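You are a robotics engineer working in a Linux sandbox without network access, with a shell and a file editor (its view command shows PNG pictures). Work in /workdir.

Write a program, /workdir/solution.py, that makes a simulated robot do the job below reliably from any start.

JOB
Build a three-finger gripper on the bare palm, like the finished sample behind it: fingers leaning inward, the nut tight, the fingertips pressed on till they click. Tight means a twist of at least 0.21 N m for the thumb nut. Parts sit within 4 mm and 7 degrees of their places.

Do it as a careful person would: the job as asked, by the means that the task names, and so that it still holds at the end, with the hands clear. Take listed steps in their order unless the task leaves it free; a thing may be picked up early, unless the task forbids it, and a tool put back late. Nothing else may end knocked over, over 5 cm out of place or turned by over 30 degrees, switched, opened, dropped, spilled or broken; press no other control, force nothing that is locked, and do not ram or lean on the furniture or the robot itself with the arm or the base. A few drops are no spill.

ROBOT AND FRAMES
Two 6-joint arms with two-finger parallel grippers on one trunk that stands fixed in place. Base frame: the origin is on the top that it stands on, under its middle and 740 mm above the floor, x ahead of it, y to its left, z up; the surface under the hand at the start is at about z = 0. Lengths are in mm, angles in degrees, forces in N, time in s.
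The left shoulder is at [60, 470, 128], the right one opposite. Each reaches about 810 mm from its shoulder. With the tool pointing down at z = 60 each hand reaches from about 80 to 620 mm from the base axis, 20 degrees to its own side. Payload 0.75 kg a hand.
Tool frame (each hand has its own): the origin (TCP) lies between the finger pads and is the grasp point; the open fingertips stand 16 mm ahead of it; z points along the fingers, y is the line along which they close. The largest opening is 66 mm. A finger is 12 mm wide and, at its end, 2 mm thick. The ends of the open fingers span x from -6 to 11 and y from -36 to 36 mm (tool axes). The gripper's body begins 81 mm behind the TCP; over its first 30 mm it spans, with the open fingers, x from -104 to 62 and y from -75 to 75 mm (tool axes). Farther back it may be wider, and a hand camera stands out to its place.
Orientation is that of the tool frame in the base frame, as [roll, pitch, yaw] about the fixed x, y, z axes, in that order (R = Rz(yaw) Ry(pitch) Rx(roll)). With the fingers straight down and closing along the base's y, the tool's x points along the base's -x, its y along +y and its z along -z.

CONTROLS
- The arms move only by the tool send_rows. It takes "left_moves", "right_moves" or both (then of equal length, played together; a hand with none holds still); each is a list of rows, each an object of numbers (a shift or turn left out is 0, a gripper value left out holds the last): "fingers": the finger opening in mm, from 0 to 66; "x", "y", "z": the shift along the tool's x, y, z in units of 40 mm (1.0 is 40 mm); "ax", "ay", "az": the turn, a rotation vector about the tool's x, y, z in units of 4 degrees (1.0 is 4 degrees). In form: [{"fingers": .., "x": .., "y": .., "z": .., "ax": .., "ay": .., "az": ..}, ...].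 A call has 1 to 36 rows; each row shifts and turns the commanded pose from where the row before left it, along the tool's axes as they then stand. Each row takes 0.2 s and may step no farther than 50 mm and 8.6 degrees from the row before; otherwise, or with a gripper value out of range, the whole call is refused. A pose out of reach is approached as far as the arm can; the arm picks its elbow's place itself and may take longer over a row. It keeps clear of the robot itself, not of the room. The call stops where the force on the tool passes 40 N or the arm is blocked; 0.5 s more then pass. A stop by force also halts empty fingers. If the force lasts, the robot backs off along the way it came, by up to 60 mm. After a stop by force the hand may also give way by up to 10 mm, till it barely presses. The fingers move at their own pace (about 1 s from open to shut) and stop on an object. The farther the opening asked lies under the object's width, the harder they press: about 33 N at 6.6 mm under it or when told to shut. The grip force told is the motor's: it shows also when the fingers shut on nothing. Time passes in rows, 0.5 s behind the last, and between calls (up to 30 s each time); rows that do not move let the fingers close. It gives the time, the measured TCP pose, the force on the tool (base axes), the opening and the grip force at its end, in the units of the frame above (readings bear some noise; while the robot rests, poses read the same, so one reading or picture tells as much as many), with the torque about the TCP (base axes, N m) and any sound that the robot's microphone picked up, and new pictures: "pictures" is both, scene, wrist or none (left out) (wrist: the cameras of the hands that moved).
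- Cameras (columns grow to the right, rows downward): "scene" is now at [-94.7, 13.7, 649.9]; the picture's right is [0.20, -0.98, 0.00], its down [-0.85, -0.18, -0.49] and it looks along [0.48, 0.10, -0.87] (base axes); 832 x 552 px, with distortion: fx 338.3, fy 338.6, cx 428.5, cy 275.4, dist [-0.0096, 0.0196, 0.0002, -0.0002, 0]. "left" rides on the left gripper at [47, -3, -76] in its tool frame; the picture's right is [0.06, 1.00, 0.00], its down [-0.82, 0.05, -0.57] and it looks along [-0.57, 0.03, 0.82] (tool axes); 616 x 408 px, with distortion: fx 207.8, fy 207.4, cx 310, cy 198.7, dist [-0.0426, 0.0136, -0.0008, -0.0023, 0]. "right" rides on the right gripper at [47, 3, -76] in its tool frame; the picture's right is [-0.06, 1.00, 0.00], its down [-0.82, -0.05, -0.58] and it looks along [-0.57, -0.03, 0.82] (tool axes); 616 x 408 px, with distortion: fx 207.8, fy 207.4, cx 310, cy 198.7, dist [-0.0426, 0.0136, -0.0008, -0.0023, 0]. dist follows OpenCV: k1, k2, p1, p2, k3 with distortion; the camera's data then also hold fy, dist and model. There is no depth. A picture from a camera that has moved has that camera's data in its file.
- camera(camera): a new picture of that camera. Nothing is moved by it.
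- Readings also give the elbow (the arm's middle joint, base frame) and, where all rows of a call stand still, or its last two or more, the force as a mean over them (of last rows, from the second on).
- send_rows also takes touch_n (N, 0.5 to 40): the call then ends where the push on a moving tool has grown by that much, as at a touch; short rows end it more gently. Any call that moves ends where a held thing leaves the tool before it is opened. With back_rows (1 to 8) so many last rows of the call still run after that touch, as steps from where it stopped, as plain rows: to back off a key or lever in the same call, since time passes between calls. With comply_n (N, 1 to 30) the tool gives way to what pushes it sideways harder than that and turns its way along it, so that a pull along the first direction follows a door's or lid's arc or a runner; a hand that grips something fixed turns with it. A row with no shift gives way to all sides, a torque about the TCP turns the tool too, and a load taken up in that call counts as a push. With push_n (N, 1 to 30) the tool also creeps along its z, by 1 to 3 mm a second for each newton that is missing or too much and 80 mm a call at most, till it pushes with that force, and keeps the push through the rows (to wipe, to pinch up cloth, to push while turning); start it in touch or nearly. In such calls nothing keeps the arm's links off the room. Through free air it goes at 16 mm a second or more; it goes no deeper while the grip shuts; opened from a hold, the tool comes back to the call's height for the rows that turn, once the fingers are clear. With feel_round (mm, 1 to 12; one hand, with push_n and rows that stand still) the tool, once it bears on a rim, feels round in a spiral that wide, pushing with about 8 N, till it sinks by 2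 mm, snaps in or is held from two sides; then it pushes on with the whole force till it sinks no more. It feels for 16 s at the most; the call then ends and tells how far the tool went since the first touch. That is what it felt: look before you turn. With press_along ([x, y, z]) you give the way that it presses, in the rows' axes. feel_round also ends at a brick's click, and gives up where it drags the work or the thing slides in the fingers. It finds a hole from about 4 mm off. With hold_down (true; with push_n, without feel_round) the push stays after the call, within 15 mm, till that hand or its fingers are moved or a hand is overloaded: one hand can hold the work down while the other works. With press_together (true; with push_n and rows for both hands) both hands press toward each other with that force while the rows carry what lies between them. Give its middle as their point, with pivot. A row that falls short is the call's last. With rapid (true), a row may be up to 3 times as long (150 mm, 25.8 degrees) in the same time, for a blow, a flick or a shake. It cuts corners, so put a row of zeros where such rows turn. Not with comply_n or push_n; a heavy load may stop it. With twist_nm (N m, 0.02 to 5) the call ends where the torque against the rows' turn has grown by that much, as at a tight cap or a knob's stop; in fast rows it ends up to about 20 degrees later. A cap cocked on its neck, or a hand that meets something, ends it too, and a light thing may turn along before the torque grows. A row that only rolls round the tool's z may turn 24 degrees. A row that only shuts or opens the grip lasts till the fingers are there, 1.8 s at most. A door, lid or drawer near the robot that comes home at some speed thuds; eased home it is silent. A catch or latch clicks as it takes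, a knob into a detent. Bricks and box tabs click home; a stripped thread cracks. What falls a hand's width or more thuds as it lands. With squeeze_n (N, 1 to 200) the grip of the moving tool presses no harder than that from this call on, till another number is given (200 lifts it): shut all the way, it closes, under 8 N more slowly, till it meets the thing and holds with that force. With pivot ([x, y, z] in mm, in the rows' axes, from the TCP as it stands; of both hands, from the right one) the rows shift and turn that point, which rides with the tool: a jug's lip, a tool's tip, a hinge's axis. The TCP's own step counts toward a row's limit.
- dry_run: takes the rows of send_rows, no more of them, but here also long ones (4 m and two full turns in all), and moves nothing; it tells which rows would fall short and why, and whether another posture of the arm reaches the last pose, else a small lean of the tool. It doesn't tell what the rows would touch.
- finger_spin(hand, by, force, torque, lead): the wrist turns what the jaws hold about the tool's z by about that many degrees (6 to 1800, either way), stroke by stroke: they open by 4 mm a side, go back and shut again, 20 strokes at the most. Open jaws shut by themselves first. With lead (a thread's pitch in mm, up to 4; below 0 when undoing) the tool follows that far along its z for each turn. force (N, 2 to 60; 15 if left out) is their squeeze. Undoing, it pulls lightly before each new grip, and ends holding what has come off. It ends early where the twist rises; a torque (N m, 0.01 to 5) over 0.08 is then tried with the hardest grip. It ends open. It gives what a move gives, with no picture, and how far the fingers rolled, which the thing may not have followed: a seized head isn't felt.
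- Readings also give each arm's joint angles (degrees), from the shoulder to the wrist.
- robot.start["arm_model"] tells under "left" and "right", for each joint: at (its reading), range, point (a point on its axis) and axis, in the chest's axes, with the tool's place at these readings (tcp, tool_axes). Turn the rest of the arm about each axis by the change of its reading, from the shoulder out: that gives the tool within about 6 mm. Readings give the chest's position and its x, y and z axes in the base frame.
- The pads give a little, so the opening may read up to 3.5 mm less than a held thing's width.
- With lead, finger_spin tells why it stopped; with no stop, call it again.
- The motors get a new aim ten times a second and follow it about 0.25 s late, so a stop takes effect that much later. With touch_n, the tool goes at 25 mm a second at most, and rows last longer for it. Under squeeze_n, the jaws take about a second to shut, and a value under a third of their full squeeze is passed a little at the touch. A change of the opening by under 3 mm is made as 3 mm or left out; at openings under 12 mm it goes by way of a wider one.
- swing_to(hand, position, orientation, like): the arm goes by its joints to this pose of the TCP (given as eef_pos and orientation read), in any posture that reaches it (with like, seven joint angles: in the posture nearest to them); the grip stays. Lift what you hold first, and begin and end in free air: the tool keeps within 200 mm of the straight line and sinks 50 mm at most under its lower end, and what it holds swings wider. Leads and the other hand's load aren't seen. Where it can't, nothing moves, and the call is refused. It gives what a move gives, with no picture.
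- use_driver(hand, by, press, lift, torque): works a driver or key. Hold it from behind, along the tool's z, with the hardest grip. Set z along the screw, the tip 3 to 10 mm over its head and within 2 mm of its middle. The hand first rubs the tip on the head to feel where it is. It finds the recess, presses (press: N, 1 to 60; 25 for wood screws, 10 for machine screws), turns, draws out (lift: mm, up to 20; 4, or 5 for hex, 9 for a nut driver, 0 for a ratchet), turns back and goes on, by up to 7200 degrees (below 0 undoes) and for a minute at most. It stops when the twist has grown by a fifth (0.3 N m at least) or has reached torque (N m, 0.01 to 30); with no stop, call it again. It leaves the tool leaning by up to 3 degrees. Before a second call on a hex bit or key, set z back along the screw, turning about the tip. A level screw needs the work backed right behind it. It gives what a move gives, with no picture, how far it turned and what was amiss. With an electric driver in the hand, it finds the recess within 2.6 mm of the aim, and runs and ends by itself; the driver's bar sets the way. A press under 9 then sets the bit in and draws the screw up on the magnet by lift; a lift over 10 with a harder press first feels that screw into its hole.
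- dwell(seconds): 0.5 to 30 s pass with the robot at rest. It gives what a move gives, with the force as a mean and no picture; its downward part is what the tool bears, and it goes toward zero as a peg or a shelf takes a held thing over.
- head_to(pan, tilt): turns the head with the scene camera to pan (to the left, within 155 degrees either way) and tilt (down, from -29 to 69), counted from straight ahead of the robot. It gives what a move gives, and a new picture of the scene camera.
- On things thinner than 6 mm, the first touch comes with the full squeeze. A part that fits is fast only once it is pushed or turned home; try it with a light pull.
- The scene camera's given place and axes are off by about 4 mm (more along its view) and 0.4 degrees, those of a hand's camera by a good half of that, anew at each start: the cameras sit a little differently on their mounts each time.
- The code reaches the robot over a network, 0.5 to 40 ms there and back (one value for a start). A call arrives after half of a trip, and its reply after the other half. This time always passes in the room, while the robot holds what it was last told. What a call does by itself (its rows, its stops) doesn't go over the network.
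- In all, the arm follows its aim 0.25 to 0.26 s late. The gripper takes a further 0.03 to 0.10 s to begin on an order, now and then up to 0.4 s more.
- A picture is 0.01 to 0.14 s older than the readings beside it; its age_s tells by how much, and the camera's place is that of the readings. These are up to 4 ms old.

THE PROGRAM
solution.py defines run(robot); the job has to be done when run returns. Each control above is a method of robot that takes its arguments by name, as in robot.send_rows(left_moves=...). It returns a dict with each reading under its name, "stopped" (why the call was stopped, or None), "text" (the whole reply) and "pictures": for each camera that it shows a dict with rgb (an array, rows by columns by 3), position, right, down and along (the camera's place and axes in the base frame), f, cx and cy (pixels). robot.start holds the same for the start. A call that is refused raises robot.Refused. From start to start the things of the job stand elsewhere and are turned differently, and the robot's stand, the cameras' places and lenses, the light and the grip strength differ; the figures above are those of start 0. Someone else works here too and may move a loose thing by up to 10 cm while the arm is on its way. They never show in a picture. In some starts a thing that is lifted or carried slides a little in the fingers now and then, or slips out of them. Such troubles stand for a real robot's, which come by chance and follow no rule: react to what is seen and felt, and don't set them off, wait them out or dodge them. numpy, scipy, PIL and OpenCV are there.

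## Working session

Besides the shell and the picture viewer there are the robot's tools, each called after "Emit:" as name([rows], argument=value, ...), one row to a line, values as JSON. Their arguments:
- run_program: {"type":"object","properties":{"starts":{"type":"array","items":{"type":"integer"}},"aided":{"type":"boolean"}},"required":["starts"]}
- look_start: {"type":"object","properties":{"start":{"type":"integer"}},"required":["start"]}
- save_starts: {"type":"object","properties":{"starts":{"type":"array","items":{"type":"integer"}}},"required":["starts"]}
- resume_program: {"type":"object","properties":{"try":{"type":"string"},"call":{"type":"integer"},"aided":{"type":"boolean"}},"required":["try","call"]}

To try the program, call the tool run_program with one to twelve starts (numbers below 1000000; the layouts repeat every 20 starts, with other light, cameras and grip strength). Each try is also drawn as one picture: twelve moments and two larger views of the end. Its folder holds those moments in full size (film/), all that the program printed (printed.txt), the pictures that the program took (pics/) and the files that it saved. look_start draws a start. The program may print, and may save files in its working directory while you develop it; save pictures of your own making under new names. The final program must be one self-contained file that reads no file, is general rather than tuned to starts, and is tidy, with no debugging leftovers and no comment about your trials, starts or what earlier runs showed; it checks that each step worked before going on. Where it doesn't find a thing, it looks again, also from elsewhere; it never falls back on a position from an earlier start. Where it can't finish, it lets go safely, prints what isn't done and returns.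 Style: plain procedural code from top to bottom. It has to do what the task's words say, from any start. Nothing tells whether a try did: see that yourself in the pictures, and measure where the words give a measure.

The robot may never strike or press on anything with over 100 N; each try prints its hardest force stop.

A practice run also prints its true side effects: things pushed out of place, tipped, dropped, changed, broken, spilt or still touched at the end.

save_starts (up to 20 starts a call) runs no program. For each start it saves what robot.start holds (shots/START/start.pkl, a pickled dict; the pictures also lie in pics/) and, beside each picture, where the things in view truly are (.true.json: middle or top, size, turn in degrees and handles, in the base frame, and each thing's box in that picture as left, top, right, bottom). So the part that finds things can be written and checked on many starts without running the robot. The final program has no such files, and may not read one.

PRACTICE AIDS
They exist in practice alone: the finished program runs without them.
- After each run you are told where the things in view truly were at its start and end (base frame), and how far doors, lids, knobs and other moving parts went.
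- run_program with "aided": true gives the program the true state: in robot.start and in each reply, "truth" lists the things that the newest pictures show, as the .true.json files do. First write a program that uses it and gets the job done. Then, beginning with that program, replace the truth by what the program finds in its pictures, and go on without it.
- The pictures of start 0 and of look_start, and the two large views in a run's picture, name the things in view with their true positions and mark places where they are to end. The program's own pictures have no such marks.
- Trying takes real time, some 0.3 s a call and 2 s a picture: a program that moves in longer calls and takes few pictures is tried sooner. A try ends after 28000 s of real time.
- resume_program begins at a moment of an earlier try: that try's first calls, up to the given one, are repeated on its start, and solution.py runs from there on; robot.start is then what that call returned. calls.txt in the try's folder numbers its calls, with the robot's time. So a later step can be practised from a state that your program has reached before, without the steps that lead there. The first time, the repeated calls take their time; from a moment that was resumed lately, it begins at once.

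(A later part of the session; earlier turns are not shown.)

```bash
cd /workdir; ls runs | tail -8; grep "BIAS\|pushed\|LEFT TIP\|TROUBLE" runs/030_start187/out.txt runs/031_start194/out.txt | cut -c1-200 | head -150
```

```text
027_start191
027_start192
027_start193
027_start194
028_start190
029_start190
030_start187
031_start194
runs/030_start187/out.txt:405  BIAS -2.82 0.92 0.27
runs/030_start187/out.txt:416  pushed [0.05 0.54 9.38] 6.8 rim 7.0
runs/030_start187/out.txt:428  pushed [ 0.04 -0.45  8.87] 6.6 rim 7.29
runs/030_start187/out.txt:436  pushed [-2.05  1.63  8.99] 10.0 rim 7.57
runs/030_start187/out.txt:444  pushed [2.17 1.32 9.2 ] 9.8 rim 7.86
runs/030_start187/out.txt:453  pushed [-1.23 -0.12  9.18] 9.7 rim 8.14
runs/030_start187/out.txt:459  pushed [ 1.44 -0.33  9.16] 6.6 rim 8.43
runs/030_start187/out.txt:472  pushed [-0.64 -0.57  9.11] 10.2 rim 8.71
runs/030_start187/out.txt:477  pushed [0.04 3.45 9.23] 8.5 rim 9.0
runs/030_start187/out.txt:479  TROUBLE in mount : the tip does not go onto its peg
runs/030_start187/out.txt:493  BIAS 1.37 -2.17 -0.37
runs/030_start187/out.txt:501  pushed [ 0.52  2.   10.22] 12.9 rim 7.0
runs/030_start187/out.txt:508  pushed [ 1.02  2.27 10.53] 10.4 rim 7.29
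runs/030_start187/out.txt:524  pushed [-0.71 -0.51  0.82] 8.9 rim 7.57
runs/030_start187/out.txt:527  LEFT TIP fast True push 8.9 click True [('finger', [134.0, 32.0, 115.0], 0), ('gertip', [139.0, 40.0, 168.0], 1)]
runs/030_start187/out.txt:550  BIAS 2.45 0.32 1.62
runs/030_start187/out.txt:560  pushed [-0.45  2.57  7.32] 13.5 rim 7.0
runs/030_start187/out.txt:568  pushed [0.16 1.1  7.87] 7.2 rim 7.29
runs/030_start187/out.txt:582  pushed [-0.13 -0.79 -1.29] 5.9 rim 7.57
runs/030_start187/out.txt:585  LEFT TIP fast True push 5.9 click True [('finger', [203.0, 69.0, 115.0], 0), ('gertip', [195.0, 70.0, 168.0], 2)]
runs/030_start187/out.txt:608  BIAS 0.69 -2.83 0.97
runs/030_start187/out.txt:622  pushed [-0.51  1.41  9.  ] 7.7 rim 7.0
runs/030_start187/out.txt:629  pushed [-0.05  0.89  9.14] 6.7 rim 7.29
runs/030_start187/out.txt:639  pushed [-0.2  -1.25  8.46] 11.5 rim 7.57
runs/030_start187/out.txt:645  pushed [1.32 1.97 9.31] 8.2 rim 7.86
runs/030_start187/out.txt:654  pushed [1.87 0.58 8.61] 11.0 rim 8.14
runs/030_start187/out.txt:660  pushed [-1.96  0.8   9.09] 8.2 rim 8.43
runs/030_start187/out.txt:667  pushed [1.49 0.51 8.76] 11.9 rim 8.71
runs/030_start187/out.txt:684  pushed [-0.41  1.25  7.23] 28.1 rim 9.0
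runs/030_start187/out.txt:687  LEFT TIP fast False push 28.1 click False [('finger', [137.0, 110.0, 115.0], 0)]
runs/030_start187/out.txt:698  TROUBLE in seize : the jaws shut to 7 mm on the tip
runs/030_start187/out.txt:750  BIAS 2.0 -1.0 1.79
runs/030_start187/out.txt:760  pushed [ 0.1  -1.42  5.59] 22.2 rim 7.0
runs/030_start187/out.txt:763  LEFT TIP fast False push 22.2 click False [('finger', [137.0, 110.0, 115.0], 0)]
runs/030_start187/out.txt:773  TROUBLE in seize : the jaws shut to 8 mm on the tip
runs/030_start187/out.txt:781 TROUBLE in approach : replan
runs/030_start187/out.txt:800  BIAS 2.91 0.45 -1.76
runs/030_start187/out.txt:804  pushed [-0.93 -1.15 14.69] 7.5 rim 7.0
runs/030_start187/out.txt:810  pushed [ 0.03 -0.35 14.71] 8.1 rim 7.29
runs/030_start187/out.txt:816  pushed [ 0.92 -0.93 14.77] 8.8 rim 7.57
runs/030_start187/out.txt:825  pushed [ 0.62  1.28 14.69] 8.3 rim 7.86
runs/030_start187/out.txt:832  pushed [-1.98 -0.33 14.46] 10.7 rim 8.14
runs/030_start187/out.txt:841  pushed [-1.76  1.49 14.56] 10.7 rim 8.43
runs/030_start187/out.txt:847  pushed [ 1.58 -0.26 14.59] 7.0 rim 8.71
runs/030_start187/out.txt:855  pushed [-0.23  1.53 14.57] 8.1 rim 9.0
runs/030_start187/out.txt:857  TROUBLE in mount : the tip does not go onto its peg
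runs/030_start187/out.txt:871  BIAS 0.5 -2.35 0.53
runs/030_start187/out.txt:875  pushed [-0.65 -0.86 12.35] 7.1 rim 7.0
runs/030_start187/out.txt:883  pushed [-0.4   0.52 12.56] 7.6 rim 7.29
runs/030_start187/out.txt:890  pushed [ 1.19 -1.73 12.57] 8.6 rim 7.57
runs/030_start187/out.txt:898  pushed [ 1.76 -0.89 12.63] 7.9 rim 7.86
runs/030_start187/out.txt:906  pushed [-0.14  0.82 12.48] 7.8 rim 8.14
runs/030_start187/out.txt:913  pushed [ 1.93  0.15 12.56] 9.2 rim 8.43
runs/030_start187/out.txt:920  pushed [-2.49 -1.09 12.43] 7.9 rim 8.71
runs/030_start187/out.txt:928  pushed [ 0.52  0.57 12.43] 8.9 rim 9.0
runs/030_start187/out.txt:930  TROUBLE in mount : the tip does not go onto its peg
runs/030_start187/out.txt:949 TROUBLE in approach : replan
runs/031_start194/out.txt:436  BIAS -2.4 0.87 1.12
runs/031_start194/out.txt:444  pushed [-0.02 -0.62  7.92] 7.1 rim 7.0
runs/031_start194/out.txt:453  pushed [ 0.24  0.82 -2.54] 13.3 rim 7.29
runs/031_start194/out.txt:456  LEFT TIP fast True push 13.3 click True [('finger', [333.0, 36.0, 115.0], 0), ('gertip', [325.0, 33.0, 168.0], 0)]
runs/031_start194/out.txt:475  BIAS -2.46 -0.11 1.74
runs/031_start194/out.txt:488  pushed [-0.1   0.07 -0.48] 7.0 rim 7.0
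runs/031_start194/out.txt:491  LEFT TIP fast True push 7.0 click True [('finger', [256.0, 46.0, 115.0], 0), ('gertip', [263.0, 41.0, 168.0], 1)]
runs/031_start194/out.txt:512  BIAS 1.56 -2.06 -1.56
runs/031_start194/out.txt:519  pushed [-0.19  0.56 11.57] 6.9 rim 7.0
runs/031_start194/out.txt:526  pushed [ 1.81  1.62 11.04] 14.2 rim 7.29
runs/031_start194/out.txt:539  pushed [ 0.11 -0.67  1.67] 11.6 rim 7.57
runs/031_start194/out.txt:542  LEFT TIP fast True push 11.6 click True [('finger', [287.0, -26.0, 115.0], 0), ('gertip', [288.0, -18.0, 168.0], 0)]
```

```bash
cd /workdir; wc -l src/*; cat src/j_mount.py
```

```text
   70 src/a_base.py
  153 src/b_shapes.py
  185 src/c_arm.py
  251 src/d_vision.py
  183 src/e_search.py
  104 src/f_paths.py
  203 src/g_look.py
   33 src/g_seats.py
  173 src/h_grasps.py
  215 src/i_handle.py
  313 src/j_mount.py
  173 src/k_job.py
 2056 total


# ---------------------------------------------------------------- mounting

def see_host(cell, view, host):
    """Corrects the pose of what stands on the table under the host, and of the host on it."""
    root = host
    while root.on:
        root = root.on
    fit = track(cell, view, root, (3, 3, 2, 1, 1, 2), 5)
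    for reach, yaws in ((8, range(-9, 10, 3)), (40, range(-32, 33, 4))):
        if fit.share < 0.65:
            fit = max(fit, track(cell, view, root, (reach, reach, 2, 1, 1, 3), reach, yaws), key=lambda fit: fit.share)
    if fit.share < 0.45:
        raise Trouble(f"the {root.kind} is not where it was seen")
    shift_all(cell, root, fit.change)
    fit = fit_edges(view, bodies_of([host]), all_but(cell, [host]), shift(*middle_of(host)), (0.7, 0.7, 0.5, 0.4, 0.4, 1))
    if fit.share > 0.5:
        shift_all(cell, host, fit.change)


def over_seat(carry, height):
    """The tool's pose that holds the part in line with its seat, that high over it."""
    return shift(*carry.aside, height) @ seat_pose(carry.seat) @ carry.spin @ inv(carry.arm.grip)


def offset_from_seat(carry):
    return (tool_pose(carry.arm) @ carry.arm.grip - seat_pose(carry.seat))[:3, 3]


def see_both(cell, carry):
    view = wrist_view(carry.arm)
    see_grip(carry.arm, view)
    see_host(cell, view, carry.seat.host)


def lower(carry, height):
    nudge(carry.arm, over_seat(carry, height), carry.arm.grip[:3, 3])
    return offset_from_seat(carry)[2]


def line_up(cell, carry, aside):
    """Brings the held part down to just over its seat in steady steps, which the joints follow best."""
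    arm, entry = carry.arm, carry.seat.entry
    carry.aside = aside
    if offset_from_seat(carry)[2] < entry + 20:
        move_straight(arm, shift(z=entry + 26 - offset_from_seat(carry)[2]) @ tool_pose(arm), 8)
    see_both(cell, carry)
    move_straight(arm, over_seat(carry, entry + 26))
    move_straight(arm, over_seat(carry, entry + 17))
    for _ in range(3):
        if offset_from_seat(carry)[2] > entry + 10:
            lower(carry, max(entry + 7, offset_from_seat(carry)[2] - 6))
    see_both(cell, carry)
    lower(carry, entry + 3)
    if norm(offset_from_seat(carry)[:2] - aside) > 0.8:
        lower(carry, min(offset_from_seat(carry)[2], entry + 3) - 1)


def enter(cell, carry, depth):
    """Lowers the held part that far into or onto its seat.

    On the rim it is shifted under a light push; if that fails, it is lifted and lined up anew, at last a little aside.
    The height at which it met the rim tells how far the camera misjudges its distance.
    """
    arm, entry, misjudged = carry.arm, carry.seat.entry, np.zeros(2)
    for aside in ((0, 0), (0, 0), (0, 0), (1, 0), (-0.5, 0.9), (-0.5, -0.9)):
        line_up(cell, carry, misjudged + aside)
        free, touches = min(arm.force[2], 3), 0
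        for _ in range(8):
            push = arm.force[2] - free
            touches += push > 4
            if push > 14 or touches > 3:
                break
            if lower(carry, offset_from_seat(carry)[2] - np.clip(4.5 - 0.7 * push, -1, 4.5)) < entry - depth:
                return
        ray = tool_pose(arm)[:3, :3] @ (arm.grip[:3, 3] - arm.mount[:3, 3])
        misjudged = 0.7 * np.clip(offset_from_seat(carry)[2] - entry, -3, 3) * ray[:2] / min(ray[2], -0.6 * norm(ray))
    raise Trouble(f"the {carry.seat.kind} does not go in")


def sink(carry):
    """Lowers a part that has entered till it bears on its seat."""
    for _ in range(10):
        height = lower(carry, max(offset_from_seat(carry)[2] - 6, -4))
        if height < 0 or carry.arm.force[2] > (6 if height < 2 else 14):
            break


def fit_seat(cell, view, thing, seat):
    """Looks for the part in its seat, else at any height over it; says whether it shows there and whether it sits in it."""
    for heights in ([0], range(0, int(seat.entry) + 1, 3)):
        guesses = [[(thing.shape, seat_pose(seat) @ shift(z=height))] for height in heights]
        fit = best_fit(view, guesses, all_but(cell, [thing]), (0.5, 0.5, 1.5, 1, 1, 2), 3, keep=4)
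        fit.off = to_step(inv(seat_pose(seat)) @ fit.pose)
        inside = silhouette(view, [(thing.shape, fit.pose)]) > silhouette(view, view.hand, 1)
        fit.cover = view.colours[thing.shape.colour][inside].sum() / (inside.sum() + 30)
        fit.shows = fit.share > 0.42 and fit.cover > 0.25 and norm(fit.off[:2]) < 4
        fit.sits = fit.shows and (thing.kind in ("nut", "tip") or fit.off[2] < 4.5 and norm(fit.off[3:5]) < 5)
        fit.home = fit.sits and fit.share > 0.8 and fit.off[2] < 3
        if fit.sits and fit.share > 0.68:
            break
    return fit


def take_as_seated(thing, seat, fit):
    thing.pose, thing.on = seat_pose(seat) @ from_step(fit.off * [0.5, 0.5, 0, 0, 0, 0.5]), seat.host


def check_seated(cell, arm, thing, seat):
    """Makes sure from a picture that the part sits in its seat; only then does it count as mounted."""
    view = wrist_view(arm)
    see_host(cell, view, seat.host)
    fit = fit_seat(cell, view, thing, seat)
    if not fit.sits:
        forget(cell, thing)
        raise Trouble(f"the {thing.kind} does not sit in its seat")
    take_as_seated(thing, seat, fit)


def mount(cell, carry):
    arm, seat = cell.arms[carry.side], carry.seat
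    carry.arm, carry.spin, carry.aside = arm, inv(seat_pose(seat)) @ carry.end, np.zeros(2)
    travel(cell, arm, over_seat(carry, seat.entry + 26))
    if seat.kind == "tip":
        press_on(cell, carry)
        return
    enter(cell, carry, 4 if seat.kind == "nut" else 5)
    if seat.kind != "nut":
        sink(carry)
    check_seated(cell, arm, let_go(arm), seat)


# ---------------------------------------------------------------- the tips

FIRM = 22.0


def push_tip(carry, rim):
    """Pushes the held tip down till it clicks, and eases off. Above the rim's height it pushes lightly, lest the tip cocks.

    Returns its offset from the seat and the push at the end.
    """
    arm = carry.arm
    sag, arm.clicked = joints(arm, arm.aim) - arm.q - arm.slack, False
    with contextlib.suppress(Trouble):
        for _ in range(24):
            height = offset_from_seat(carry)[2]
            if arm.clicked or height < -3 or arm.force[2] > (6.5 if height > rim else FIRM):
                break
            lower(carry, height - (3 if height > rim else 4))
    offset, push = offset_from_seat(carry), arm.force[2]
    shift_command(arm, arm.q + sag - joints(arm, arm.aim))
    return offset, push


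def likeliest_aside(misses):
    """Where best to aim after the tip has met the peg's rim at these offsets."""
    spots = np.mgrid[-4:4.1:0.25, -4:4.1:0.25].reshape(2, -1).T
    odds = np.exp(-(spots ** 2).sum(1) / 2.5)
    for miss in misses:
        odds *= 0.03 + ramp(norm(spots - miss, axis=1), 0.7, 2)
    return max(spots, key=lambda aim: odds[norm(spots - aim, axis=1) < 1.4].sum())


def leave_tip(cell, carry, push):
    """Lets go of a tip on its peg. It is fast if it has clicked, or shows right home after a firm push."""
    arm, seat = carry.arm, carry.seat
    tip = let_go(arm)
    tip.pose, tip.on, tip.squeezed = seat_pose(seat), seat.host, tool_pose(arm)[:3, 1]
    view = wrist_view(arm)
    see_host(cell, view, seat.host)
    fit = fit_seat(cell, view, tip, seat)
    tip.fast = (arm.clicked and fit.sits) or (push > FIRM and fit.home)


def press_on(cell, carry):
    """Presses the held tip onto its peg. From the peg's rim it hops aside, too low to draw the finger out if it was on."""
    line_up(cell, carry, np.zeros(2))
    misses = []
    for rim in np.linspace(7, 9, 8):
        offset, push = push_tip(carry, rim)
        if carry.arm.clicked or offset[2] <= rim:
            leave_tip(cell, carry, push)
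            return
        misses.append(offset[:2])
        carry.aside = likeliest_aside(misses)
        for hop in (7, 3):
            lower(carry, offset[2] + hop)
    raise Trouble("the tip does not go onto its peg")


def press_home(cell, tip):
    """A tip that is not home may sit cocked. The jaws square it, across the line in which they last held it, and push."""
    seat, carries = seat_of(tip), []
    for pose in alike("tip", tip.pose):
        here = holds(cell, tip, [pose], 35)
        carries.append(best_carry(tip, here, here, seat))
        if here:
            carries[-1].cost += 25 * ((pose @ carries[-1].grasp.pose)[:3, 1] @ tip.squeezed) ** 2
    carry = cheapest(carries)
    if carry.cost == np.inf:
        raise Trouble("no hand reaches the tip")
    arm = carry.arm = cell.arms[carry.side]
    carry.spin, carry.aside = inv(seat_pose(seat)) @ carry.end, np.zeros(2)
    clear_for(cell, arm)
    set_jaws(arm, 56)
    travel(cell, arm, carry.end @ carry.grasp.pose @ shift(z=-STAND_OFF))
    see_host(cell, wrist_view(arm), seat.host)
    tip.pose = shift(z=3) @ seat_pose(seat) @ carry.spin
    move_straight(arm, tip.pose @ carry.grasp.pose @ shift(z=-26))
    try:
        seize(arm, tip, carry.grasp)
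    except Trouble:
        forget(cell, tip)
        raise
    leave_tip(cell, carry, push_tip(carry, np.inf)[1])
    if not tip.fast:
        raise Trouble("the tip does not go home on its peg")


# ---------------------------------------------------------------- the nut

PITCH = 1.25
SWEEP = 140
TIGHT = 0.21
# The wrist's own friction adds about this much to a reading of its twist.
WRIST_DRAG = 0.04
# The TCP's height over the nut's foot at which only the jaws' flat ends hold it. Deeper in, it works its way out.
NUT_REACH = 21.5
# Told to shoulder and elbow, this bears down on the nut with some newtons, which keeps the palm from turning along.
BEAR_DOWN = np.array([0, 1.5, 0.65, 0, 0, 0])


def over_stud(cell, arm, height):
    """The tool's pose, pointing down, with its last joint at zero, that high over the nut's seat."""
    spot = place(cell.palm.pose, (0, 0, PALM_TOP + 22 + height))
    return shift(*spot) @ turn("z", heading(spot - arm.shoulder)) @ DOWN


def see_nut(cell, arm, nut):
    """How high over its seat the nut is on the stud."""
    view, seat = wrist_view(arm), shift(z=PALM_TOP + 22)
    see_host(cell, view, cell.palm)
    guesses = [[(nut.shape, cell.palm.pose @ seat @ shift(z=height))] for height in range(0, 16, 3)]
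    fit = best_fit(view, guesses, all_but(cell, [nut]), (0.3, 0.3, 2, 0.5, 0.5, 1), 2)
    if fit.share < 0.4 or fit.cover < 0.5:
        forget(cell, nut)
        raise Trouble("the nut is not on the stud")
    height = (fit.pose - cell.palm.pose @ seat)[2, 3]
    nut.pose = cell.palm.pose @ seat @ shift(z=height)
    return height


def centre_on_nut(cell, arm, height):
    """Sets the open jaws round the nut, with the wrist's last axis on the stud's and no joint about to slip."""
    for over in (25, 14):
        move_straight(arm, over_stud(cell, arm, height + NUT_REACH + over))
    for over in (7, 1):
        nudge(arm, over_stud(cell, arm, height + NUT_REACH + over), np.zeros(3))
    settle(arm, over_stud(cell, arm, height + NUT_REACH), across=1.0, along=2.5, tries=2)
    shift_command(arm, -arm.slack)


def centred(cell, arm, height):
    miss = miss_of(arm, over_stud(cell, arm, height + NUT_REACH), np.zeros(3))
    return norm(miss[:2]) < 3 and abs(miss[2]) < 4.5


def is_tight(twists):
    """Judged by the three highest twists felt, with some to spare unless many tries have got no more."""
    snug = sorted(twist for twist in twists if twist > 0.1)
    return len(snug) > 2 and np.mean(snug[-3:]) > TIGHT + (0.05 if len(snug) < 20 else 0.01)


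def stroke(cell, arm, height, twists):
    """Turns the nut on by one sweep of the wrist, in short steps near the plate, and notes the twists felt."""
    roll(arm, -SWEEP - arm.q[5])
    set_jaws(arm, 0)
    if not 24 < arm.opening < 32:
        raise Trouble(f"the jaws shut to {arm.opening:.0f} mm on the nut")
    shift_command(arm, BEAR_DOWN)
    for _ in range(30):
        if is_tight(twists) or arm.q[5] > SWEEP - 10 or not centred(cell, arm, height):
            break
        snug = twists[-1] > 0.07 or max(twists) > 0.15
        roll(arm, 4 if snug else min(20 if height < 3 else 70, SWEEP - arm.q[5]))
        twists.append(arm.twist - WRIST_DRAG)
    shift_command(arm, -BEAR_DOWN)
    set_jaws(arm, 42)


def tighten(cell, nut):
    """Runs the nut down its thread and tightens it."""
    arm = min(cell.arms.values(), key=lambda arm: norm(arm.shoulder - nut.pose[:3, 3]))
    clear_for(cell, arm)
    set_jaws(arm, 42)
    travel(cell, arm, over_stud(cell, arm, 56))
    height, twists = see_nut(cell, arm, nut), [0.0]
    for _ in range(14):
        centre_on_nut(cell, arm, height)
        for _ in range(3):
            if not is_tight(twists) and centred(cell, arm, height):
                stroke(cell, arm, height, twists)
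                height = max(0, height - PITCH * SWEEP / 180)
        roll(arm, -arm.q[5])
        move_straight(arm, over_stud(cell, arm, 56), 8)
        height = see_nut(cell, arm, nut)
        twists = twists if height < 3 else [0.0]
        nut.fast = is_tight(twists)
        if nut.fast:
            return
    raise Trouble("the nut does not get tight")
```

```bash
cd /workdir; cat src/a_base.py src/c_arm.py; cat dev/x_bias.py
```

```text
"""Builds the three-finger gripper on the bare palm: knuckles, clamp plate, nut, fingers, tips.

Lengths are in mm, angles in degrees, forces in N. A pose is a 4 x 4 matrix, in the base frame
unless its name says otherwise. A part's frame has its origin at the middle of its foot, z up and,
once it is mounted, x pointing away from the palm's stud.
"""
import contextlib
import itertools
from types import SimpleNamespace as Record

import cv2
import numpy as np
from numpy.linalg import inv, norm
from scipy.optimize import least_squares, lsq_linear
from scipy.spatial import ConvexHull
from scipy.spatial.transform import Rotation


class Trouble(Exception):
    """A step did not work; the message says what was seen or felt."""


# ---------------------------------------------------------------- poses

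UP = np.array([0.0, 0.0, 1.0])


def shift(x=0.0, y=0.0, z=0.0):
    pose = np.eye(4)
    pose[:3, 3] = x, y, z
    return pose


def turn(axis, degrees):
    i, j = {"x": (1, 2), "y": (2, 0), "z": (0, 1)}[axis]
    pose = np.eye(4)
    pose[i, i] = pose[j, j] = np.cos(np.radians(degrees))
    pose[j, i] = np.sin(np.radians(degrees))
    pose[i, j] = -pose[j, i]
    return pose


def from_step(step):
    """The pose given by a shift and a rotation vector."""
    pose = shift(*step[:3])
    pose[:3, :3] = cv2.Rodrigues(np.radians(np.asarray(step[3:], float)))[0]
    return pose


def to_step(pose):
    return np.r_[pose[:3, 3], Rotation.from_matrix(pose[:3, :3]).as_rotvec(degrees=True)]


def place(pose, points):
    return np.asarray(points, float) @ pose[:3, :3].T + pose[:3, 3]


def angle_between(a, b):
    return np.degrees(np.arccos(np.clip(np.dot(a, b) / (norm(a) * norm(b)), -1, 1)))


def heading(vector):
    return np.degrees(np.arctan2(vector[1], vector[0]))


def levelled(pose):
    """The nearest pose that stands upright on the table."""
    return shift(*pose[:2, 3]) @ turn("z", heading(pose[:2, 0]))


# ---------------------------------------------------------------- arms

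# Width of the band in which a joint's friction holds it against its motor, shoulder to wrist.
STICKY = np.array([0.3, 2.0, 0.7, 0.1, 0.3, 0.4])
# A joint that trails its command by more than this is held back, and the rest of the lag is given up.
MOST_LAG = 5.0
DOWN = turn("y", 180)


def make_arm(robot, side):
    start = robot.start
    model = start["arm_model"][side]
    points = np.array(model["point"], float)
    shoulder, elbow, wrist = points[1], points[3], points[5]
    arm = Record(robot=robot, side=side, bias=np.zeros(6), slack=np.zeros(6), clicked=False,
                 held=None, grip=None, grasp=None, mishaps=0, failed=[],
                 shoulder=np.array(start["chest position"]) + shoulder @ np.array(start["chest axes"]),
                 lengths=(norm(elbow - shoulder), norm(wrist - elbow), norm(model["tcp"] - wrist)))
    take_readings(arm, start)
    arm.aim = arm.read
    real = [0, 1, 3, 4, 5, 6]
    zero = (arm.q - np.array(model["at"])[real]) * [0, 1, 1, 0, 1, 0]
    arm.low, arm.high = np.array(model["range"], float)[real].T + zero
    arm.low[[2, 4]] = 12, 12
    arm.mount = arm.nominal_mount = inv(arm.read) @ camera_pose(start["pictures"][side])
    return arm


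def links(arm, q):
    """Elbow, wrist and tool pose at the joint angles q."""
    elbow = shift(*arm.shoulder) @ turn("z", q[0]) @ turn("y", q[1]) @ shift(z=arm.lengths[0])
    wrist = elbow @ turn("y", q[2]) @ shift(z=arm.lengths[1])
    tool = wrist @ turn("z", q[3]) @ turn("y", q[4]) @ turn("z", q[5]) @ shift(z=arm.lengths[2])
    return elbow[:3, 3], wrist[:3, 3], tool


def joints(arm, tool):
    """Joint angles, elbow up, for a tool pose; the elbow is straight where that is too far off."""
    upper, fore, hand = arm.lengths
    reach = tool[:3, 3] - hand * tool[:3, 2] - arm.shoulder
    bend = np.arccos(np.clip((reach @ reach - upper ** 2 - fore ** 2) / (2 * upper * fore), -1, 1))
    lean = np.arctan2(norm(reach[:2]), reach[2]) - np.arctan2(fore * np.sin(bend), upper + fore * np.cos(bend))
    rest = (turn("z", heading(reach)) @ turn("y", np.degrees(lean + bend))).T @ tool
    pitch = np.arccos(np.clip(rest[2, 2], -1, 1))
    return np.r_[heading(reach), np.degrees([lean, bend]), heading(rest[:2, 2]), np.degrees(pitch),
                 heading((-rest[2, 0], rest[2, 1]))]


def room_in_joints(arm, tool):
    """How far the nearest joint is from its end at that tool pose."""
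    q = joints(arm, tool)
    return min((q - arm.low).min(), (arm.high - q).min())


def tool_pose(arm):
    """Where the tool truly is: the readings, corrected by the joints' calibration."""
    return links(arm, arm.q + arm.bias)[2]


def take_readings(arm, reply):
    arm.read = shift(*reply[arm.side + "_eef_pos"])
    arm.read[:3, :3] = Rotation.from_euler("xyz", reply[arm.side + "_orientation"], degrees=True).as_matrix()
    arm.q = joints(arm, arm.read)
    arm.opening = reply[arm.side + "_opening"]
    arm.force = np.array(reply[arm.side + "_contact_force"])
    arm.twist = -np.array(reply[arm.side + "_moment"]) @ arm.read[:3, 2]
    arm.clicked = arm.clicked or any(sound in str(reply.get("heard")) for sound in ("snap", "click"))


def fell_short(reply):
    return "out of reach" in reply["text"]


def play(arm, rows, **options):
    reply = arm.robot.send_rows(**{arm.side + "_moves": rows}, **options)
    take_readings(arm, reply)
    if reply["stopped"] or fell_short(reply):
        arm.aim, arm.slack = arm.read, np.zeros(6)
    if reply["stopped"]:
        raise Trouble(f"the {arm.side} arm {reply['stopped']}")
    return reply


def row_to(arm, aim):
    """The row that takes the command to this pose."""
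    step, arm.aim = to_step(inv(arm.aim) @ aim) / [40, 40, 40, 4, 4, 4], aim
    return {name: value for name, value in zip(("x", "y", "z", "ax", "ay", "az"), step.tolist()) if abs(value) > 1e-9}


def send(arm, aims):
    """Commands the tool through these poses, one a row."""
    for first in range(0, len(aims), 36):
        before, aimed = arm.q, joints(arm, arm.aim)
        if fell_short(play(arm, [row_to(arm, aim) for aim in aims[first:first + 36]])):
            raise Trouble(f"the {arm.side} arm falls short of its aim")
        arm.slack = np.clip(arm.slack + joints(arm, arm.aim) - aimed - (arm.q - before), -STICKY / 2, STICKY / 2)


def move_joints(arm, goals, pace=30.0):
    """Moves through these true joint angles, taking up the friction where a joint turns back."""
    aimed, slack, aims = joints(arm, arm.aim), arm.slack, []
    q = aimed + arm.bias - np.clip(aimed - arm.q, -MOST_LAG, MOST_LAG)
    for goal in goals:
        change = goal - q
        wanted = slack + (np.sign(change) * STICKY / 2 - slack) * np.clip(abs(change) / (0.05 + 0.06 * STICKY), 0, 1) ** 2
        aimed = aimed + wanted - slack
        path = [links(arm, aimed + change * t)[2] for t in np.linspace(0, 1, 9)]
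        steps = abs(np.array([to_step(inv(a) @ b) for a, b in zip(path, path[1:])]))
        count = int(8 * max(norm(steps[:, :3], axis=1).max() / pace, norm(steps[:, 3:], axis=1).max() / 5.5)) + 1
        aims += [links(arm, aimed + change * (i + 1) / count)[2] for i in range(count)]
        aimed, q, slack = aimed + change, goal, wanted
    send(arm, aims)


def move_straight(arm, goal, pace=15.0):
    now = tool_pose(arm)
    step = to_step(inv(now) @ goal)
    count = int(norm(step[:3]) / 25) + 1
    move_joints(arm, [joints(arm, now @ from_step(step * (i + 1) / count)) for i in range(count)], pace)


def joint_rates(arm, point):
    """How a point of the tool (given in its frame) shifts and the tool turns, per degree of each joint."""
    now, rates = tool_pose(arm), []
    for step in 0.01 * np.eye(6):
        then = links(arm, arm.q + arm.bias + step)[2]
        rates.append(np.r_[place(then, point) - place(now, point), to_step(then @ inv(now))[3:]] * 100)
    return np.array(rates).T


def miss_of(arm, goal, point):
    now = tool_pose(arm)
    return np.r_[place(goal, point) - place(now, point), to_step(goal @ inv(now))[3:]]


def nudge(arm, goal, point):
    """A small move toward the goal, as exact as can be for the point's level place.

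    A joint that turns back stops at an uncertain angle, so it does that only where the others can't make up for it.
    """
    weights = np.array([4, 4, 1.2, 2, 2, 2.5])
    rates, miss = joint_rates(arm, point) * weights[:, None], miss_of(arm, goal, point) * weights
    best = None
    for back in itertools.product((False, True), repeat=3):
        free = np.r_[back, True, True, True]
        low, high = np.where(free | (arm.slack < 0), -np.inf, 0), np.where(free | (arm.slack >= 0), np.inf, 0)
        solution = lsq_linear(rates, miss, (low, high), "bvls")
        cost = 2 * solution.cost + np.dot(back, (3, 14, 10))
        if best is None or cost < best.cost:
            best = Record(cost=cost, change=solution.x)
    move_joints(arm, [arm.q + arm.bias + best.change], 8)


def settle(arm, goal, point=(0, 0, 0), across=1.0, along=2.0, tries=5):
    """Brings the tool to the goal, its point to within the given level and upright distances."""
    if norm(miss_of(arm, goal, point)) > 14:
        move_straight(arm, goal)
    for _ in range(tries):
        miss = miss_of(arm, goal, point)
        if norm(miss[:2]) < across and abs(miss[2]) < along and norm(miss[3:]) < 1.5 + across / 2:
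            break
        nudge(arm, goal, point)


def set_jaws(arm, opening):
    play(arm, [{"fingers": float(min(opening, 66))}])


def shift_command(arm, change):
    """Changes what the joints are told while their friction, or the work, keeps them where they are."""
    aimed, count = joints(arm, arm.aim), int(abs(change).sum() / 3) + 1
    send(arm, [links(arm, aimed + change * (i + 1) / count)[2] for i in range(count)])
    arm.slack = np.zeros(6)


def roll(arm, degrees):
    """Turns the wrist's last joint alone, and rests for a steady reading."""
    count = int(abs(degrees) / 23) + 1
    send(arm, [arm.aim @ turn("z", degrees * min(1, (number + 1) / count)) for number in range(count + 2)])


def camera_pose(picture):
    pose = shift(*picture["position"])
    pose[:3, :3] = Rotation.from_matrix(np.c_[picture["right"], picture["down"], picture["along"]]).as_matrix()
    return pose


_line_up = line_up
def line_up(cell, carry, aside):
    _line_up(cell, carry, aside)
    if carry.seat.kind == "tip":
        a, r = _RNG.uniform(0, 6.283), _RNG.uniform(2.0, 3.0); dz = _RNG.normal(0, 1.0)
        log("BIAS", r * np.cos(a), r * np.sin(a), dz)
        carry.true_offset = carry.seat.offset
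        carry.seat.offset = inv(carry.seat.host.pose) @ shift(r * np.cos(a), r * np.sin(a), dz) @ seat_pose(carry.seat)
        for h in (16, 12): lower(carry, h)
_leave = leave_tip
def leave_tip(cell, carry, push):
    carry.seat.offset = getattr(carry, "true_offset", carry.seat.offset)
    _leave(cell, carry, push)
def _run(robot):
    global _RNG
    st = min(_STATE, key=lambda st: sum(norm(a["read"][:3, 3] - robot.start[s + "_eef_pos"]) for s, a in st["arms"].items()))
    _RNG = np.random.default_rng(st["n"])
    cell = restore(robot, st)
    for arm in cell.arms.values(): take_readings(arm, robot.start)
    upset = False
    for _ in range(14):
        try:
            if upset: take_stock(cell); upset = False
            if not next_step(cell):
                inspect(cell)
                if not next_step(cell): break
        except Trouble as t: print("Trouble:", t); upset = True
    stand_clear(cell); report(cell)
```

```bash
cd /workdir; cat src/i_handle.py src/k_job.py
```

```text
# ---------------------------------------------------------------- taking and putting down

PADS = np.array([3.3, 0.0, 8.0])
JAW_END = np.array([3.3, 0.0, 16.5])
# How far and toward which side the hand may lean when it pushes a part along.
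LEANS = [(0, 0), *itertools.product((22, 44), range(0, 360, 45))]
# How the hand may lean outward and sideways, and roll, for a look at a part.
VIEWPOINTS = [(20, 0, 0), (-5, 0, 0), (45, 0, 0), (20, 25, 0), (20, -25, 0), (10, 20, 80), (10, -20, -80)]


def shows(thing, fit):
    return fit.share + 0.4 * min(1, fit.cover / FILL[thing.kind]) > 0.78


def refute(cell, thing):
    cell.refuted[thing.kind].append(middle_of(thing))
    forget(cell, thing)
    raise Trouble(f"the {thing.kind} is not where it was seen")


def fit_hosted(cell, view, thing):
    """Fits a part that stands in the holder or in a seat, after its host."""
    if thing.on.kind != "holder":
        return track(cell, view, thing, (4, 4, 3, 3, 3, 4), 10)
    fit = track(cell, view, thing.on, (12, 12, 3, 1, 1, 4), 22, range(-8, 9, 4))
    if shows(thing.on, fit):
        shift_all(cell, thing.on, fit.change)
    return track(cell, view, thing, (2, 2, 1, 2, 2, 3), 3)


def first_look(cell, arm, thing):
    """Finds a part from near by. One that may have fallen is tried in all the ways and places that it can lie."""
    view, fallen = wrist_view(arm), has_fallen(thing)
    both = Record(**{**vars(view), "earlier": thing.views[-3:] if fallen else []})
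    if thing.on:
        fit = fit_hosted(cell, view, thing)
    else:
        yaws = (-20, -10, 0, 10, 20) if fallen or thing.shape.period else (0,)
        free = fallen and (thing.examined or not on_table(thing))
        fit = track(cell, both, thing, (6, 6, 5, 4, 4, 8) if free else (12, 12, 0.2, 0.7, 0.7, 8), 25, yaws)
        if thing.kind in LOOK_ALIKES:
            fit, askew = (fit_alike(both, thing.kind, fit.pose, all_but(cell, [thing]), way) for way in (free, True))
            fit = askew if askew.amount > 1.3 * fit.amount else fit
    if fallen or fit.share < (0.45 if thing.on else 0.6):
        for other in search(both, thing.kind, without(cell.things, [thing]), 1, tops_for(cell, thing.kind)):
            better = other.share + other.support > fit.share + fit.support + 0.05 * (not fallen) or not shows(thing, fit)
            if better and other.share > 0.55 and norm((other.pose - thing.pose)[:2, 3]) < 150:
                fit, thing.on = other, None
    if not shows(thing, fit):
        refute(cell, thing)
    thing.pose, thing.examined = fit.pose, True
    thing.views.append(view)


def approach(cell, carry):
    """Brings the open hand before the part and looks at it. Says whether the planned grasp still serves."""
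    arm, thing, grasp = cell.arms[carry.side], carry.thing, carry.grasp
    thing.pose = carry.start
    set_jaws(arm, grasp.width + 20)
    travel(cell, arm, thing.pose @ grasp.pose @ shift(z=-STAND_OFF))
    first_look(cell, arm, thing)
    thing.pose = min(alike(thing.kind, thing.pose), key=lambda pose: norm(to_step(inv(carry.start) @ pose)[3:]))
    change = to_step(inv(carry.start) @ thing.pose)
    return (norm(change[:3]) < 30 and norm(change[3:]) < 30 and room_in_joints(arm, thing.pose @ grasp.pose) > 3
            and elbow_room(arm, grasp, thing.pose, 35, cloud_of(all_but(cell, [thing]))) > 0)


def seize(arm, thing, grasp):
    """Goes the last of the way to a part and shuts the jaws on it."""
    goal, opening = thing.pose @ grasp.pose, arm.opening
    move_straight(arm, goal @ shift(z=-11))
    nudge(arm, goal @ shift(z=-5), PADS)
    nudge(arm, goal, PADS)
    settle(arm, goal, PADS, along=2.5, tries=2)
    if norm(miss_of(arm, goal, PADS)[:3]) > 8:
        raise Trouble(f"the {arm.side} hand does not get to the {thing.kind}")
    tool = tool_pose(arm)
    set_jaws(arm, 0)
    if not grasp.width - 6 < arm.opening < grasp.width + 3:
        shut = arm.opening
        set_jaws(arm, opening)
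        move_straight(arm, tool @ shift(z=-STAND_OFF))
        raise Trouble(f"the jaws shut to {shut:.0f} mm on the {thing.kind}")
    arm.held, arm.grasp, arm.grip, arm.mishaps = thing, grasp, squared(inv(tool) @ thing.pose, grasp), 0
    thing.on = None


def pick(cell, carry):
    arm, thing, grasp = cell.arms[carry.side], carry.thing, carry.grasp
    arm.failed.append(thing.pose @ grasp.pose)
    thing.views.clear()
    move_straight(arm, thing.pose @ grasp.pose @ shift(z=-26))
    fit = track(cell, wrist_view(arm), thing, (2, 2, 2, 1.5, 1.5, 2) if has_fallen(thing) else (2, 2, 0.3, 0.7, 0.7, 2), 5)
    if not shows(thing, fit):
        refute(cell, thing)
    thing.pose = fit.pose
    seize(arm, thing, grasp)
    arm.failed.pop()
    move_straight(arm, shift(z=35) @ thing.pose @ inv(arm.grip), 6)
    see_grip(arm, wrist_view(arm))


def squared(grip, grasp):
    """The pose of a part in the hand once the jaws have centred it and turned it square to them."""
    slip = to_step(grip @ grasp.pose)
    return from_step(slip * [1, 0, 1, 0, 1, 0]) @ inv(grasp.pose)


def see_grip(arm, view):
    """Corrects where the held part is in the hand, and hides it from further use of the picture."""
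    thing, tool = arm.held, tool_pose(arm)
    pads, ray = tool @ shift(*PADS), arm.mount[:3, 2] * [1, 0, 1]
    fit = best_fit(view, [[(thing.shape, tool @ arm.grip)]], [], (1, 0.5, 1, 0.7, 2, 0.7), 3, tool)
    for pitches, depths in (([0], [0]), (range(-24, 25, 6), (0, -8, 8))):
        if fit.share < 0.7:
            guesses = [[(thing.shape, pads @ shift(*depth * ray) @ turn("y", pitch) @ inv(pads) @ tool @ arm.grip)]
                       for pitch in pitches for depth in depths]
            slipped = best_fit(view, guesses, [], (4, 0.5, 4, 0.7, 5, 0.7), 24, tool, keep=7)
            fit = slipped if slipped.share > fit.share + 0.07 else fit
    if fit.share < 0.35:
        raise Trouble(f"the {thing.kind} does not show in the hand")
    arm.grip, thing.pose = inv(tool) @ fit.pose, fit.pose
    view.hand.append((thing.shape, thing.pose))


def let_go(arm):
    """Opens the jaws a little and draws them straight back."""
    thing = arm.held
    thing.pose = tool_pose(arm) @ arm.grip
    set_jaws(arm, arm.grasp.width + 14)
    arm.held = None
    move_straight(arm, tool_pose(arm) @ shift(z=-35), 8)
    return thing


def put_down(cell, arm, pose):
    travel(cell, arm, shift(z=25) @ pose @ inv(arm.grip))
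    with contextlib.suppress(Trouble):
        see_grip(arm, wrist_view(arm))
    middle = place(arm.grip, arm.held.shape.middle)
    settle(arm, shift(z=6) @ pose @ inv(arm.grip), middle, across=3, along=2, tries=3)
    settle(arm, shift(z=-1) @ pose @ inv(arm.grip), middle, across=3, along=1.8, tries=2)
    thing = let_go(arm)
    thing.pose, thing.examined = at_rest(thing.kind, shift(*(thing.pose - pose)[:2, 3]) @ pose), False


def lay_down(cell, arm):
    """Puts what the hand holds on a free spot of the table."""
    carry = cheapest(tumbles(cell, arm.held, starts_of(cell, arm.held), -1))
    if carry.cost == np.inf:
        raise Trouble(f"there is no place for the {arm.held.kind}")
    put_down(cell, arm, carry.end)


def examine(cell, thing):
    """Looks at a part from where the least of it is hidden and, if it isn't round, its profile shows."""
    points, others = place(thing.pose, thing.shape.skin), all_but(cell, [thing])

    def merit(arm, goal):
        eye = (goal @ arm.mount)[:3, 3]
        ray = middle_of(thing) - eye
        covered = np.mean(np.any([hidden(points, eye, *body, -2) for body in others], axis=0))
        return 0.6 * bool(thing.shape.period) * abs(ray @ thing.pose[:3, 1]) / norm(ray) - covered - norm(ray) / 600

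    ways = [(arm, viewpoint(cell, arm, middle_of(thing), outward, sideways, roll))
            for arm in cell.arms.values() for outward, sideways, roll in VIEWPOINTS]
    ways = [(arm, goal) for arm, goal in ways if goal is not None]
    if not ways:
        forget(cell, thing)
        raise Trouble(f"the {thing.kind} is out of reach")
    arm, goal = max(ways, key=lambda way: merit(*way))
    clear_for(cell, arm)
    set_jaws(arm, 66)
    travel(cell, arm, goal)
    first_look(cell, arm, thing)


def shoves(cell, thing):
    """The ways to push a part along with shut jaws, each as the tool's poses, with its cost."""
    cloud = cloud_of(all_but(cell, [thing]))
    cloud = cloud[norm(cloud - middle_of(thing), axis=1) < 330]
    own, middle = place(thing.pose, thing.shape.skin), middle_of(thing)
    for way in range(0, 360, 30):
        ahead = turn("z", way)[:3, 0]
        rooms = [gap(moved(bodies_of([thing]), shift(*length * ahead + 4 * UP)), cloud) for length in (0, 15, 30, 45, 60)]
        if min(rooms[1:]) < min(rooms[0], 3) - 2:
            continue
        start = middle - ahead * (((middle - own) @ ahead).max() + 14)
        start[2] = max(own[:, 2].min() + 8, middle[2] - 3)
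        end = (middle + 60 * ahead)[:2]
        merit = (norm(cloud[:, :2] - end, axis=1) - cloud[:, 2] / 4).min(initial=60) - max(0, norm(end - [280, 0]) - 200) / 4
        for arm, (lean, side), roll in itertools.product(cell.arms.values(), LEANS, range(0, 360, 90)):
            tool = shift(*start) @ turn("z", side) @ turn("y", lean) @ turn("z", way - side + roll) @ DOWN @ shift(*-JAW_END)
            poses = [tool @ shift(z=-45)] + [shift(*length * ahead) @ tool for length in (0, 25, 50, 70)]
            if min(room_in_joints(arm, pose) for pose in poses) > 12:
                yield Record(arm=arm, poses=poses, cost=lean / 5 - merit, cloud=cloud)


def shove(cell, thing):
    """Pushes a part that no grasp can take toward free room."""
    for way in sorted(shoves(cell, thing), key=lambda way: way.cost):
        arm, own = way.arm, place(thing.pose, thing.shape.skin)
        if (all(clearance(arm, joints(arm, pose), 0, way.cloud) > 3 for pose in way.poses)
                and all(clearance(arm, joints(arm, pose), 0, own) > 2 for pose in way.poses[:2])):
            clear_for(cell, arm)
            set_jaws(arm, 0)
            travel(cell, arm, way.poses[0])
            forget(cell, thing)
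            settle(arm, way.poses[1], JAW_END, across=3, tries=2)
            move_straight(arm, way.poses[-1], 8)
            move_straight(arm, way.poses[-1] @ shift(z=-45), 8)
            raise Trouble(f"the {thing.kind} had to be pushed clear")
    raise Trouble(f"no grasp brings the {thing.kind} to its place")


# ---------------------------------------------------------------- the job

MOST_STEPS = 70
MOST_TROUBLES = 20


def make_cell(robot):
    cell = Record(robot=robot, arms={side: make_arm(robot, side) for side in ("left", "right")}, scene_error=np.eye(4))
    cell.things = [make_thing("mast", np.eye(4))] + [make_thing("base", shift(*arm.shoulder[:2])) for arm in cell.arms.values()]
    cell.palm, cell.calibrated, cell.refuted = None, False, {kind: [] for kind in WANTED}
    return cell


def carry_one(cell, kind):
    """Mounts one part of that kind, or brings one nearer to being mounted. Fingers that lie need the most room and go first."""
    things = held_parts(cell) or [thing for thing in loose(cell, kind) if kind == "finger" and not thing.on] or loose(cell, kind)
    if not things:
        raise Trouble(f"no loose {kind} is in sight")
    for thing in without(things, held_parts(cell)):
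        if has_fallen(thing) and not thing.examined:
            examine(cell, thing)
            return
    carry = plan(cell, things, open_seats(cell, things[0].kind))
    if carry.cost == np.inf:
        if held_parts(cell):
            raise Trouble(f"the {things[0].kind} can't go on as it is held")
        (shove if things[0].examined else examine)(cell, things[0])
        return
    arm = cell.arms[carry.side]
    clear_for(cell, arm)
    if not arm.held:
        if not approach(cell, carry):
            return
        pick(cell, carry)
    if carry.seat:
        mount(cell, carry)
    else:
        put_down(cell, arm, carry.end)


def next_step(cell):
    """Does the first thing that is not yet done. Returns False when there is none."""
    for kind in ORDER:
        for thing in mounted(cell, kind):
            if kind in ("nut", "tip") and not thing.fast and not held_parts(cell):
                (tighten if kind == "nut" else press_home)(cell, thing)
                return True
        if open_seats(cell, kind):
            carry_one(cell, kind)
            return True
    return False


def inspect(cell):
    """Looks the gripper over with a hand's camera: what sits in its seats, what is gone, what lies loose on the palm."""
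    arm = min(cell.arms.values(), key=lambda arm: norm(arm.shoulder - cell.palm.pose[:3, 3]) + 1000 * bool(arm.held))
    clear_for(cell, arm)
    set_jaws(arm, 66)
    views, lost = [], missing(cell, "finger") or missing(cell, "tip")
    unseen = [(SHAPES["sample"], cell.palm.pose @ shift(z=-40))] if lost and mounted(cell, "nut") else []
    for outward, sideways, roll in ((10, 0, 0), (-10, 0, -90), (0, 0, 110)):
        goal = viewpoint(cell, arm, place(cell.palm.pose, PALM_TOP * UP), outward, sideways, roll, unseen)
        if goal is not None:
            travel(cell, arm, goal, unseen)
            views.append(wrist_view(arm))
            see_host(cell, views[-1], cell.palm)
            views[-1].palm = cell.palm.pose
    for view in views:
        change = cell.palm.pose @ inv(view.palm)
        view.pose, view.back, view.hand = change @ view.pose, view.back @ inv(change), moved(view.hand, change)
    for kind in ORDER if views else ():
        for thing in mounted(cell, kind):
            bare = len(with_load(cell, thing)) == 1 and not (kind in ("knuckle", "plate") and mounted(cell, "nut"))
            if bare and not (kind == "nut" and thing.fast):
                fits = [fit_seat(cell, view, thing, seat_of(thing)) for view in views]
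                thing.fast = thing.fast and any(fit.home for fit in fits)
                if not any(fit.sits for fit in fits):
                    forget(cell, thing)
        for seat in open_seats(cell, kind) if missing(cell, kind) else ():
            thing = make_thing(kind, None)
            fit = max((fit_seat(cell, view, thing, seat) for view in views), key=lambda fit: fit.shows + fit.share)
            if fit.shows and fit.share > 0.55 and missing(cell, kind):
                cell.things.append(thing)
                thing.pose = fit.pose
                if fit.sits:
                    take_as_seated(thing, seat, fit)
        for view in views:
            fits = search(view, kind, cell.things, missing(cell, kind), tops_for(cell, kind)) if missing(cell, kind) else []
            cell.things += [make_thing(kind, fit.pose, views=[view]) for fit in fits if fit.share > 0.5]
    park(cell, arm)


def back_off(cell):
    """Gets both hands away from the work; what is still held stays held."""
    for arm in cell.arms.values():
        play(arm, [{}])
        if arm.held and abs(arm.opening - arm.grasp.width) > 6:
            forget(cell, arm.held)
            arm.held = None
        if not arm.held and 4 < arm.opening < 38:
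            set_jaws(arm, arm.opening + 10)
        if tool_pose(arm)[2, 3] < 230:
            move_joints(arm, [raised(arm, arm.q + arm.bias, 45)], 8)


def take_stock(cell):
    """Finds out where everything is, at the start and after a trouble."""
    back_off(cell)
    survey(cell)
    if not cell.calibrated:
        calibrate(cell)
    for arm in cell.arms.values():
        arm.mishaps += 1
        if arm.held and arm.mishaps > 1:
            lay_down(cell, arm)
            park(cell, arm)
    if any(missing(cell, kind) for kind in ORDER):
        inspect(cell)
        look_around(cell)
    for kind in WANTED:
        if missing(cell, kind):
            cell.refuted[kind].clear()


def build(cell):
    """Works through the job, taking stock anew after each trouble."""
    troubles, upset = 0, True
    for _ in range(MOST_STEPS):
        try:
            if upset:
                take_stock(cell)
                upset = False
            if not next_step(cell):
                inspect(cell)
                if not next_step(cell):
                    return
        except (Trouble, cell.robot.Refused) as trouble:
            print("Trouble:", trouble)
            troubles, upset = troubles + 1, True
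            if troubles > MOST_TROUBLES:
                return


def stand_clear(cell):
    """Puts on the table what is still held and takes both hands away."""
    for _ in range(3):
        try:
            back_off(cell)
            for arm in sorted(cell.arms.values(), key=lambda arm: bool(arm.held)):
                if arm.held:
                    lay_down(cell, arm)
                park(cell, arm)
            return
        except (Trouble, cell.robot.Refused) as trouble:
            print("Trouble:", trouble)


def report(cell):
    undone = []
    for kind in ORDER:
        done = [thing for thing in mounted(cell, kind) if thing.fast or kind not in ("nut", "tip")] if cell.palm else []
        if len(done) < WANTED[kind]:
            undone.append(f"{kind} ({len(done)} of {WANTED[kind]} done)")
    print("Not done: " + ", ".join(undone) if undone else "The gripper is built.")


def run(robot):
    cell = make_cell(robot)
    build(cell)
    stand_clear(cell)
    report(cell)
```

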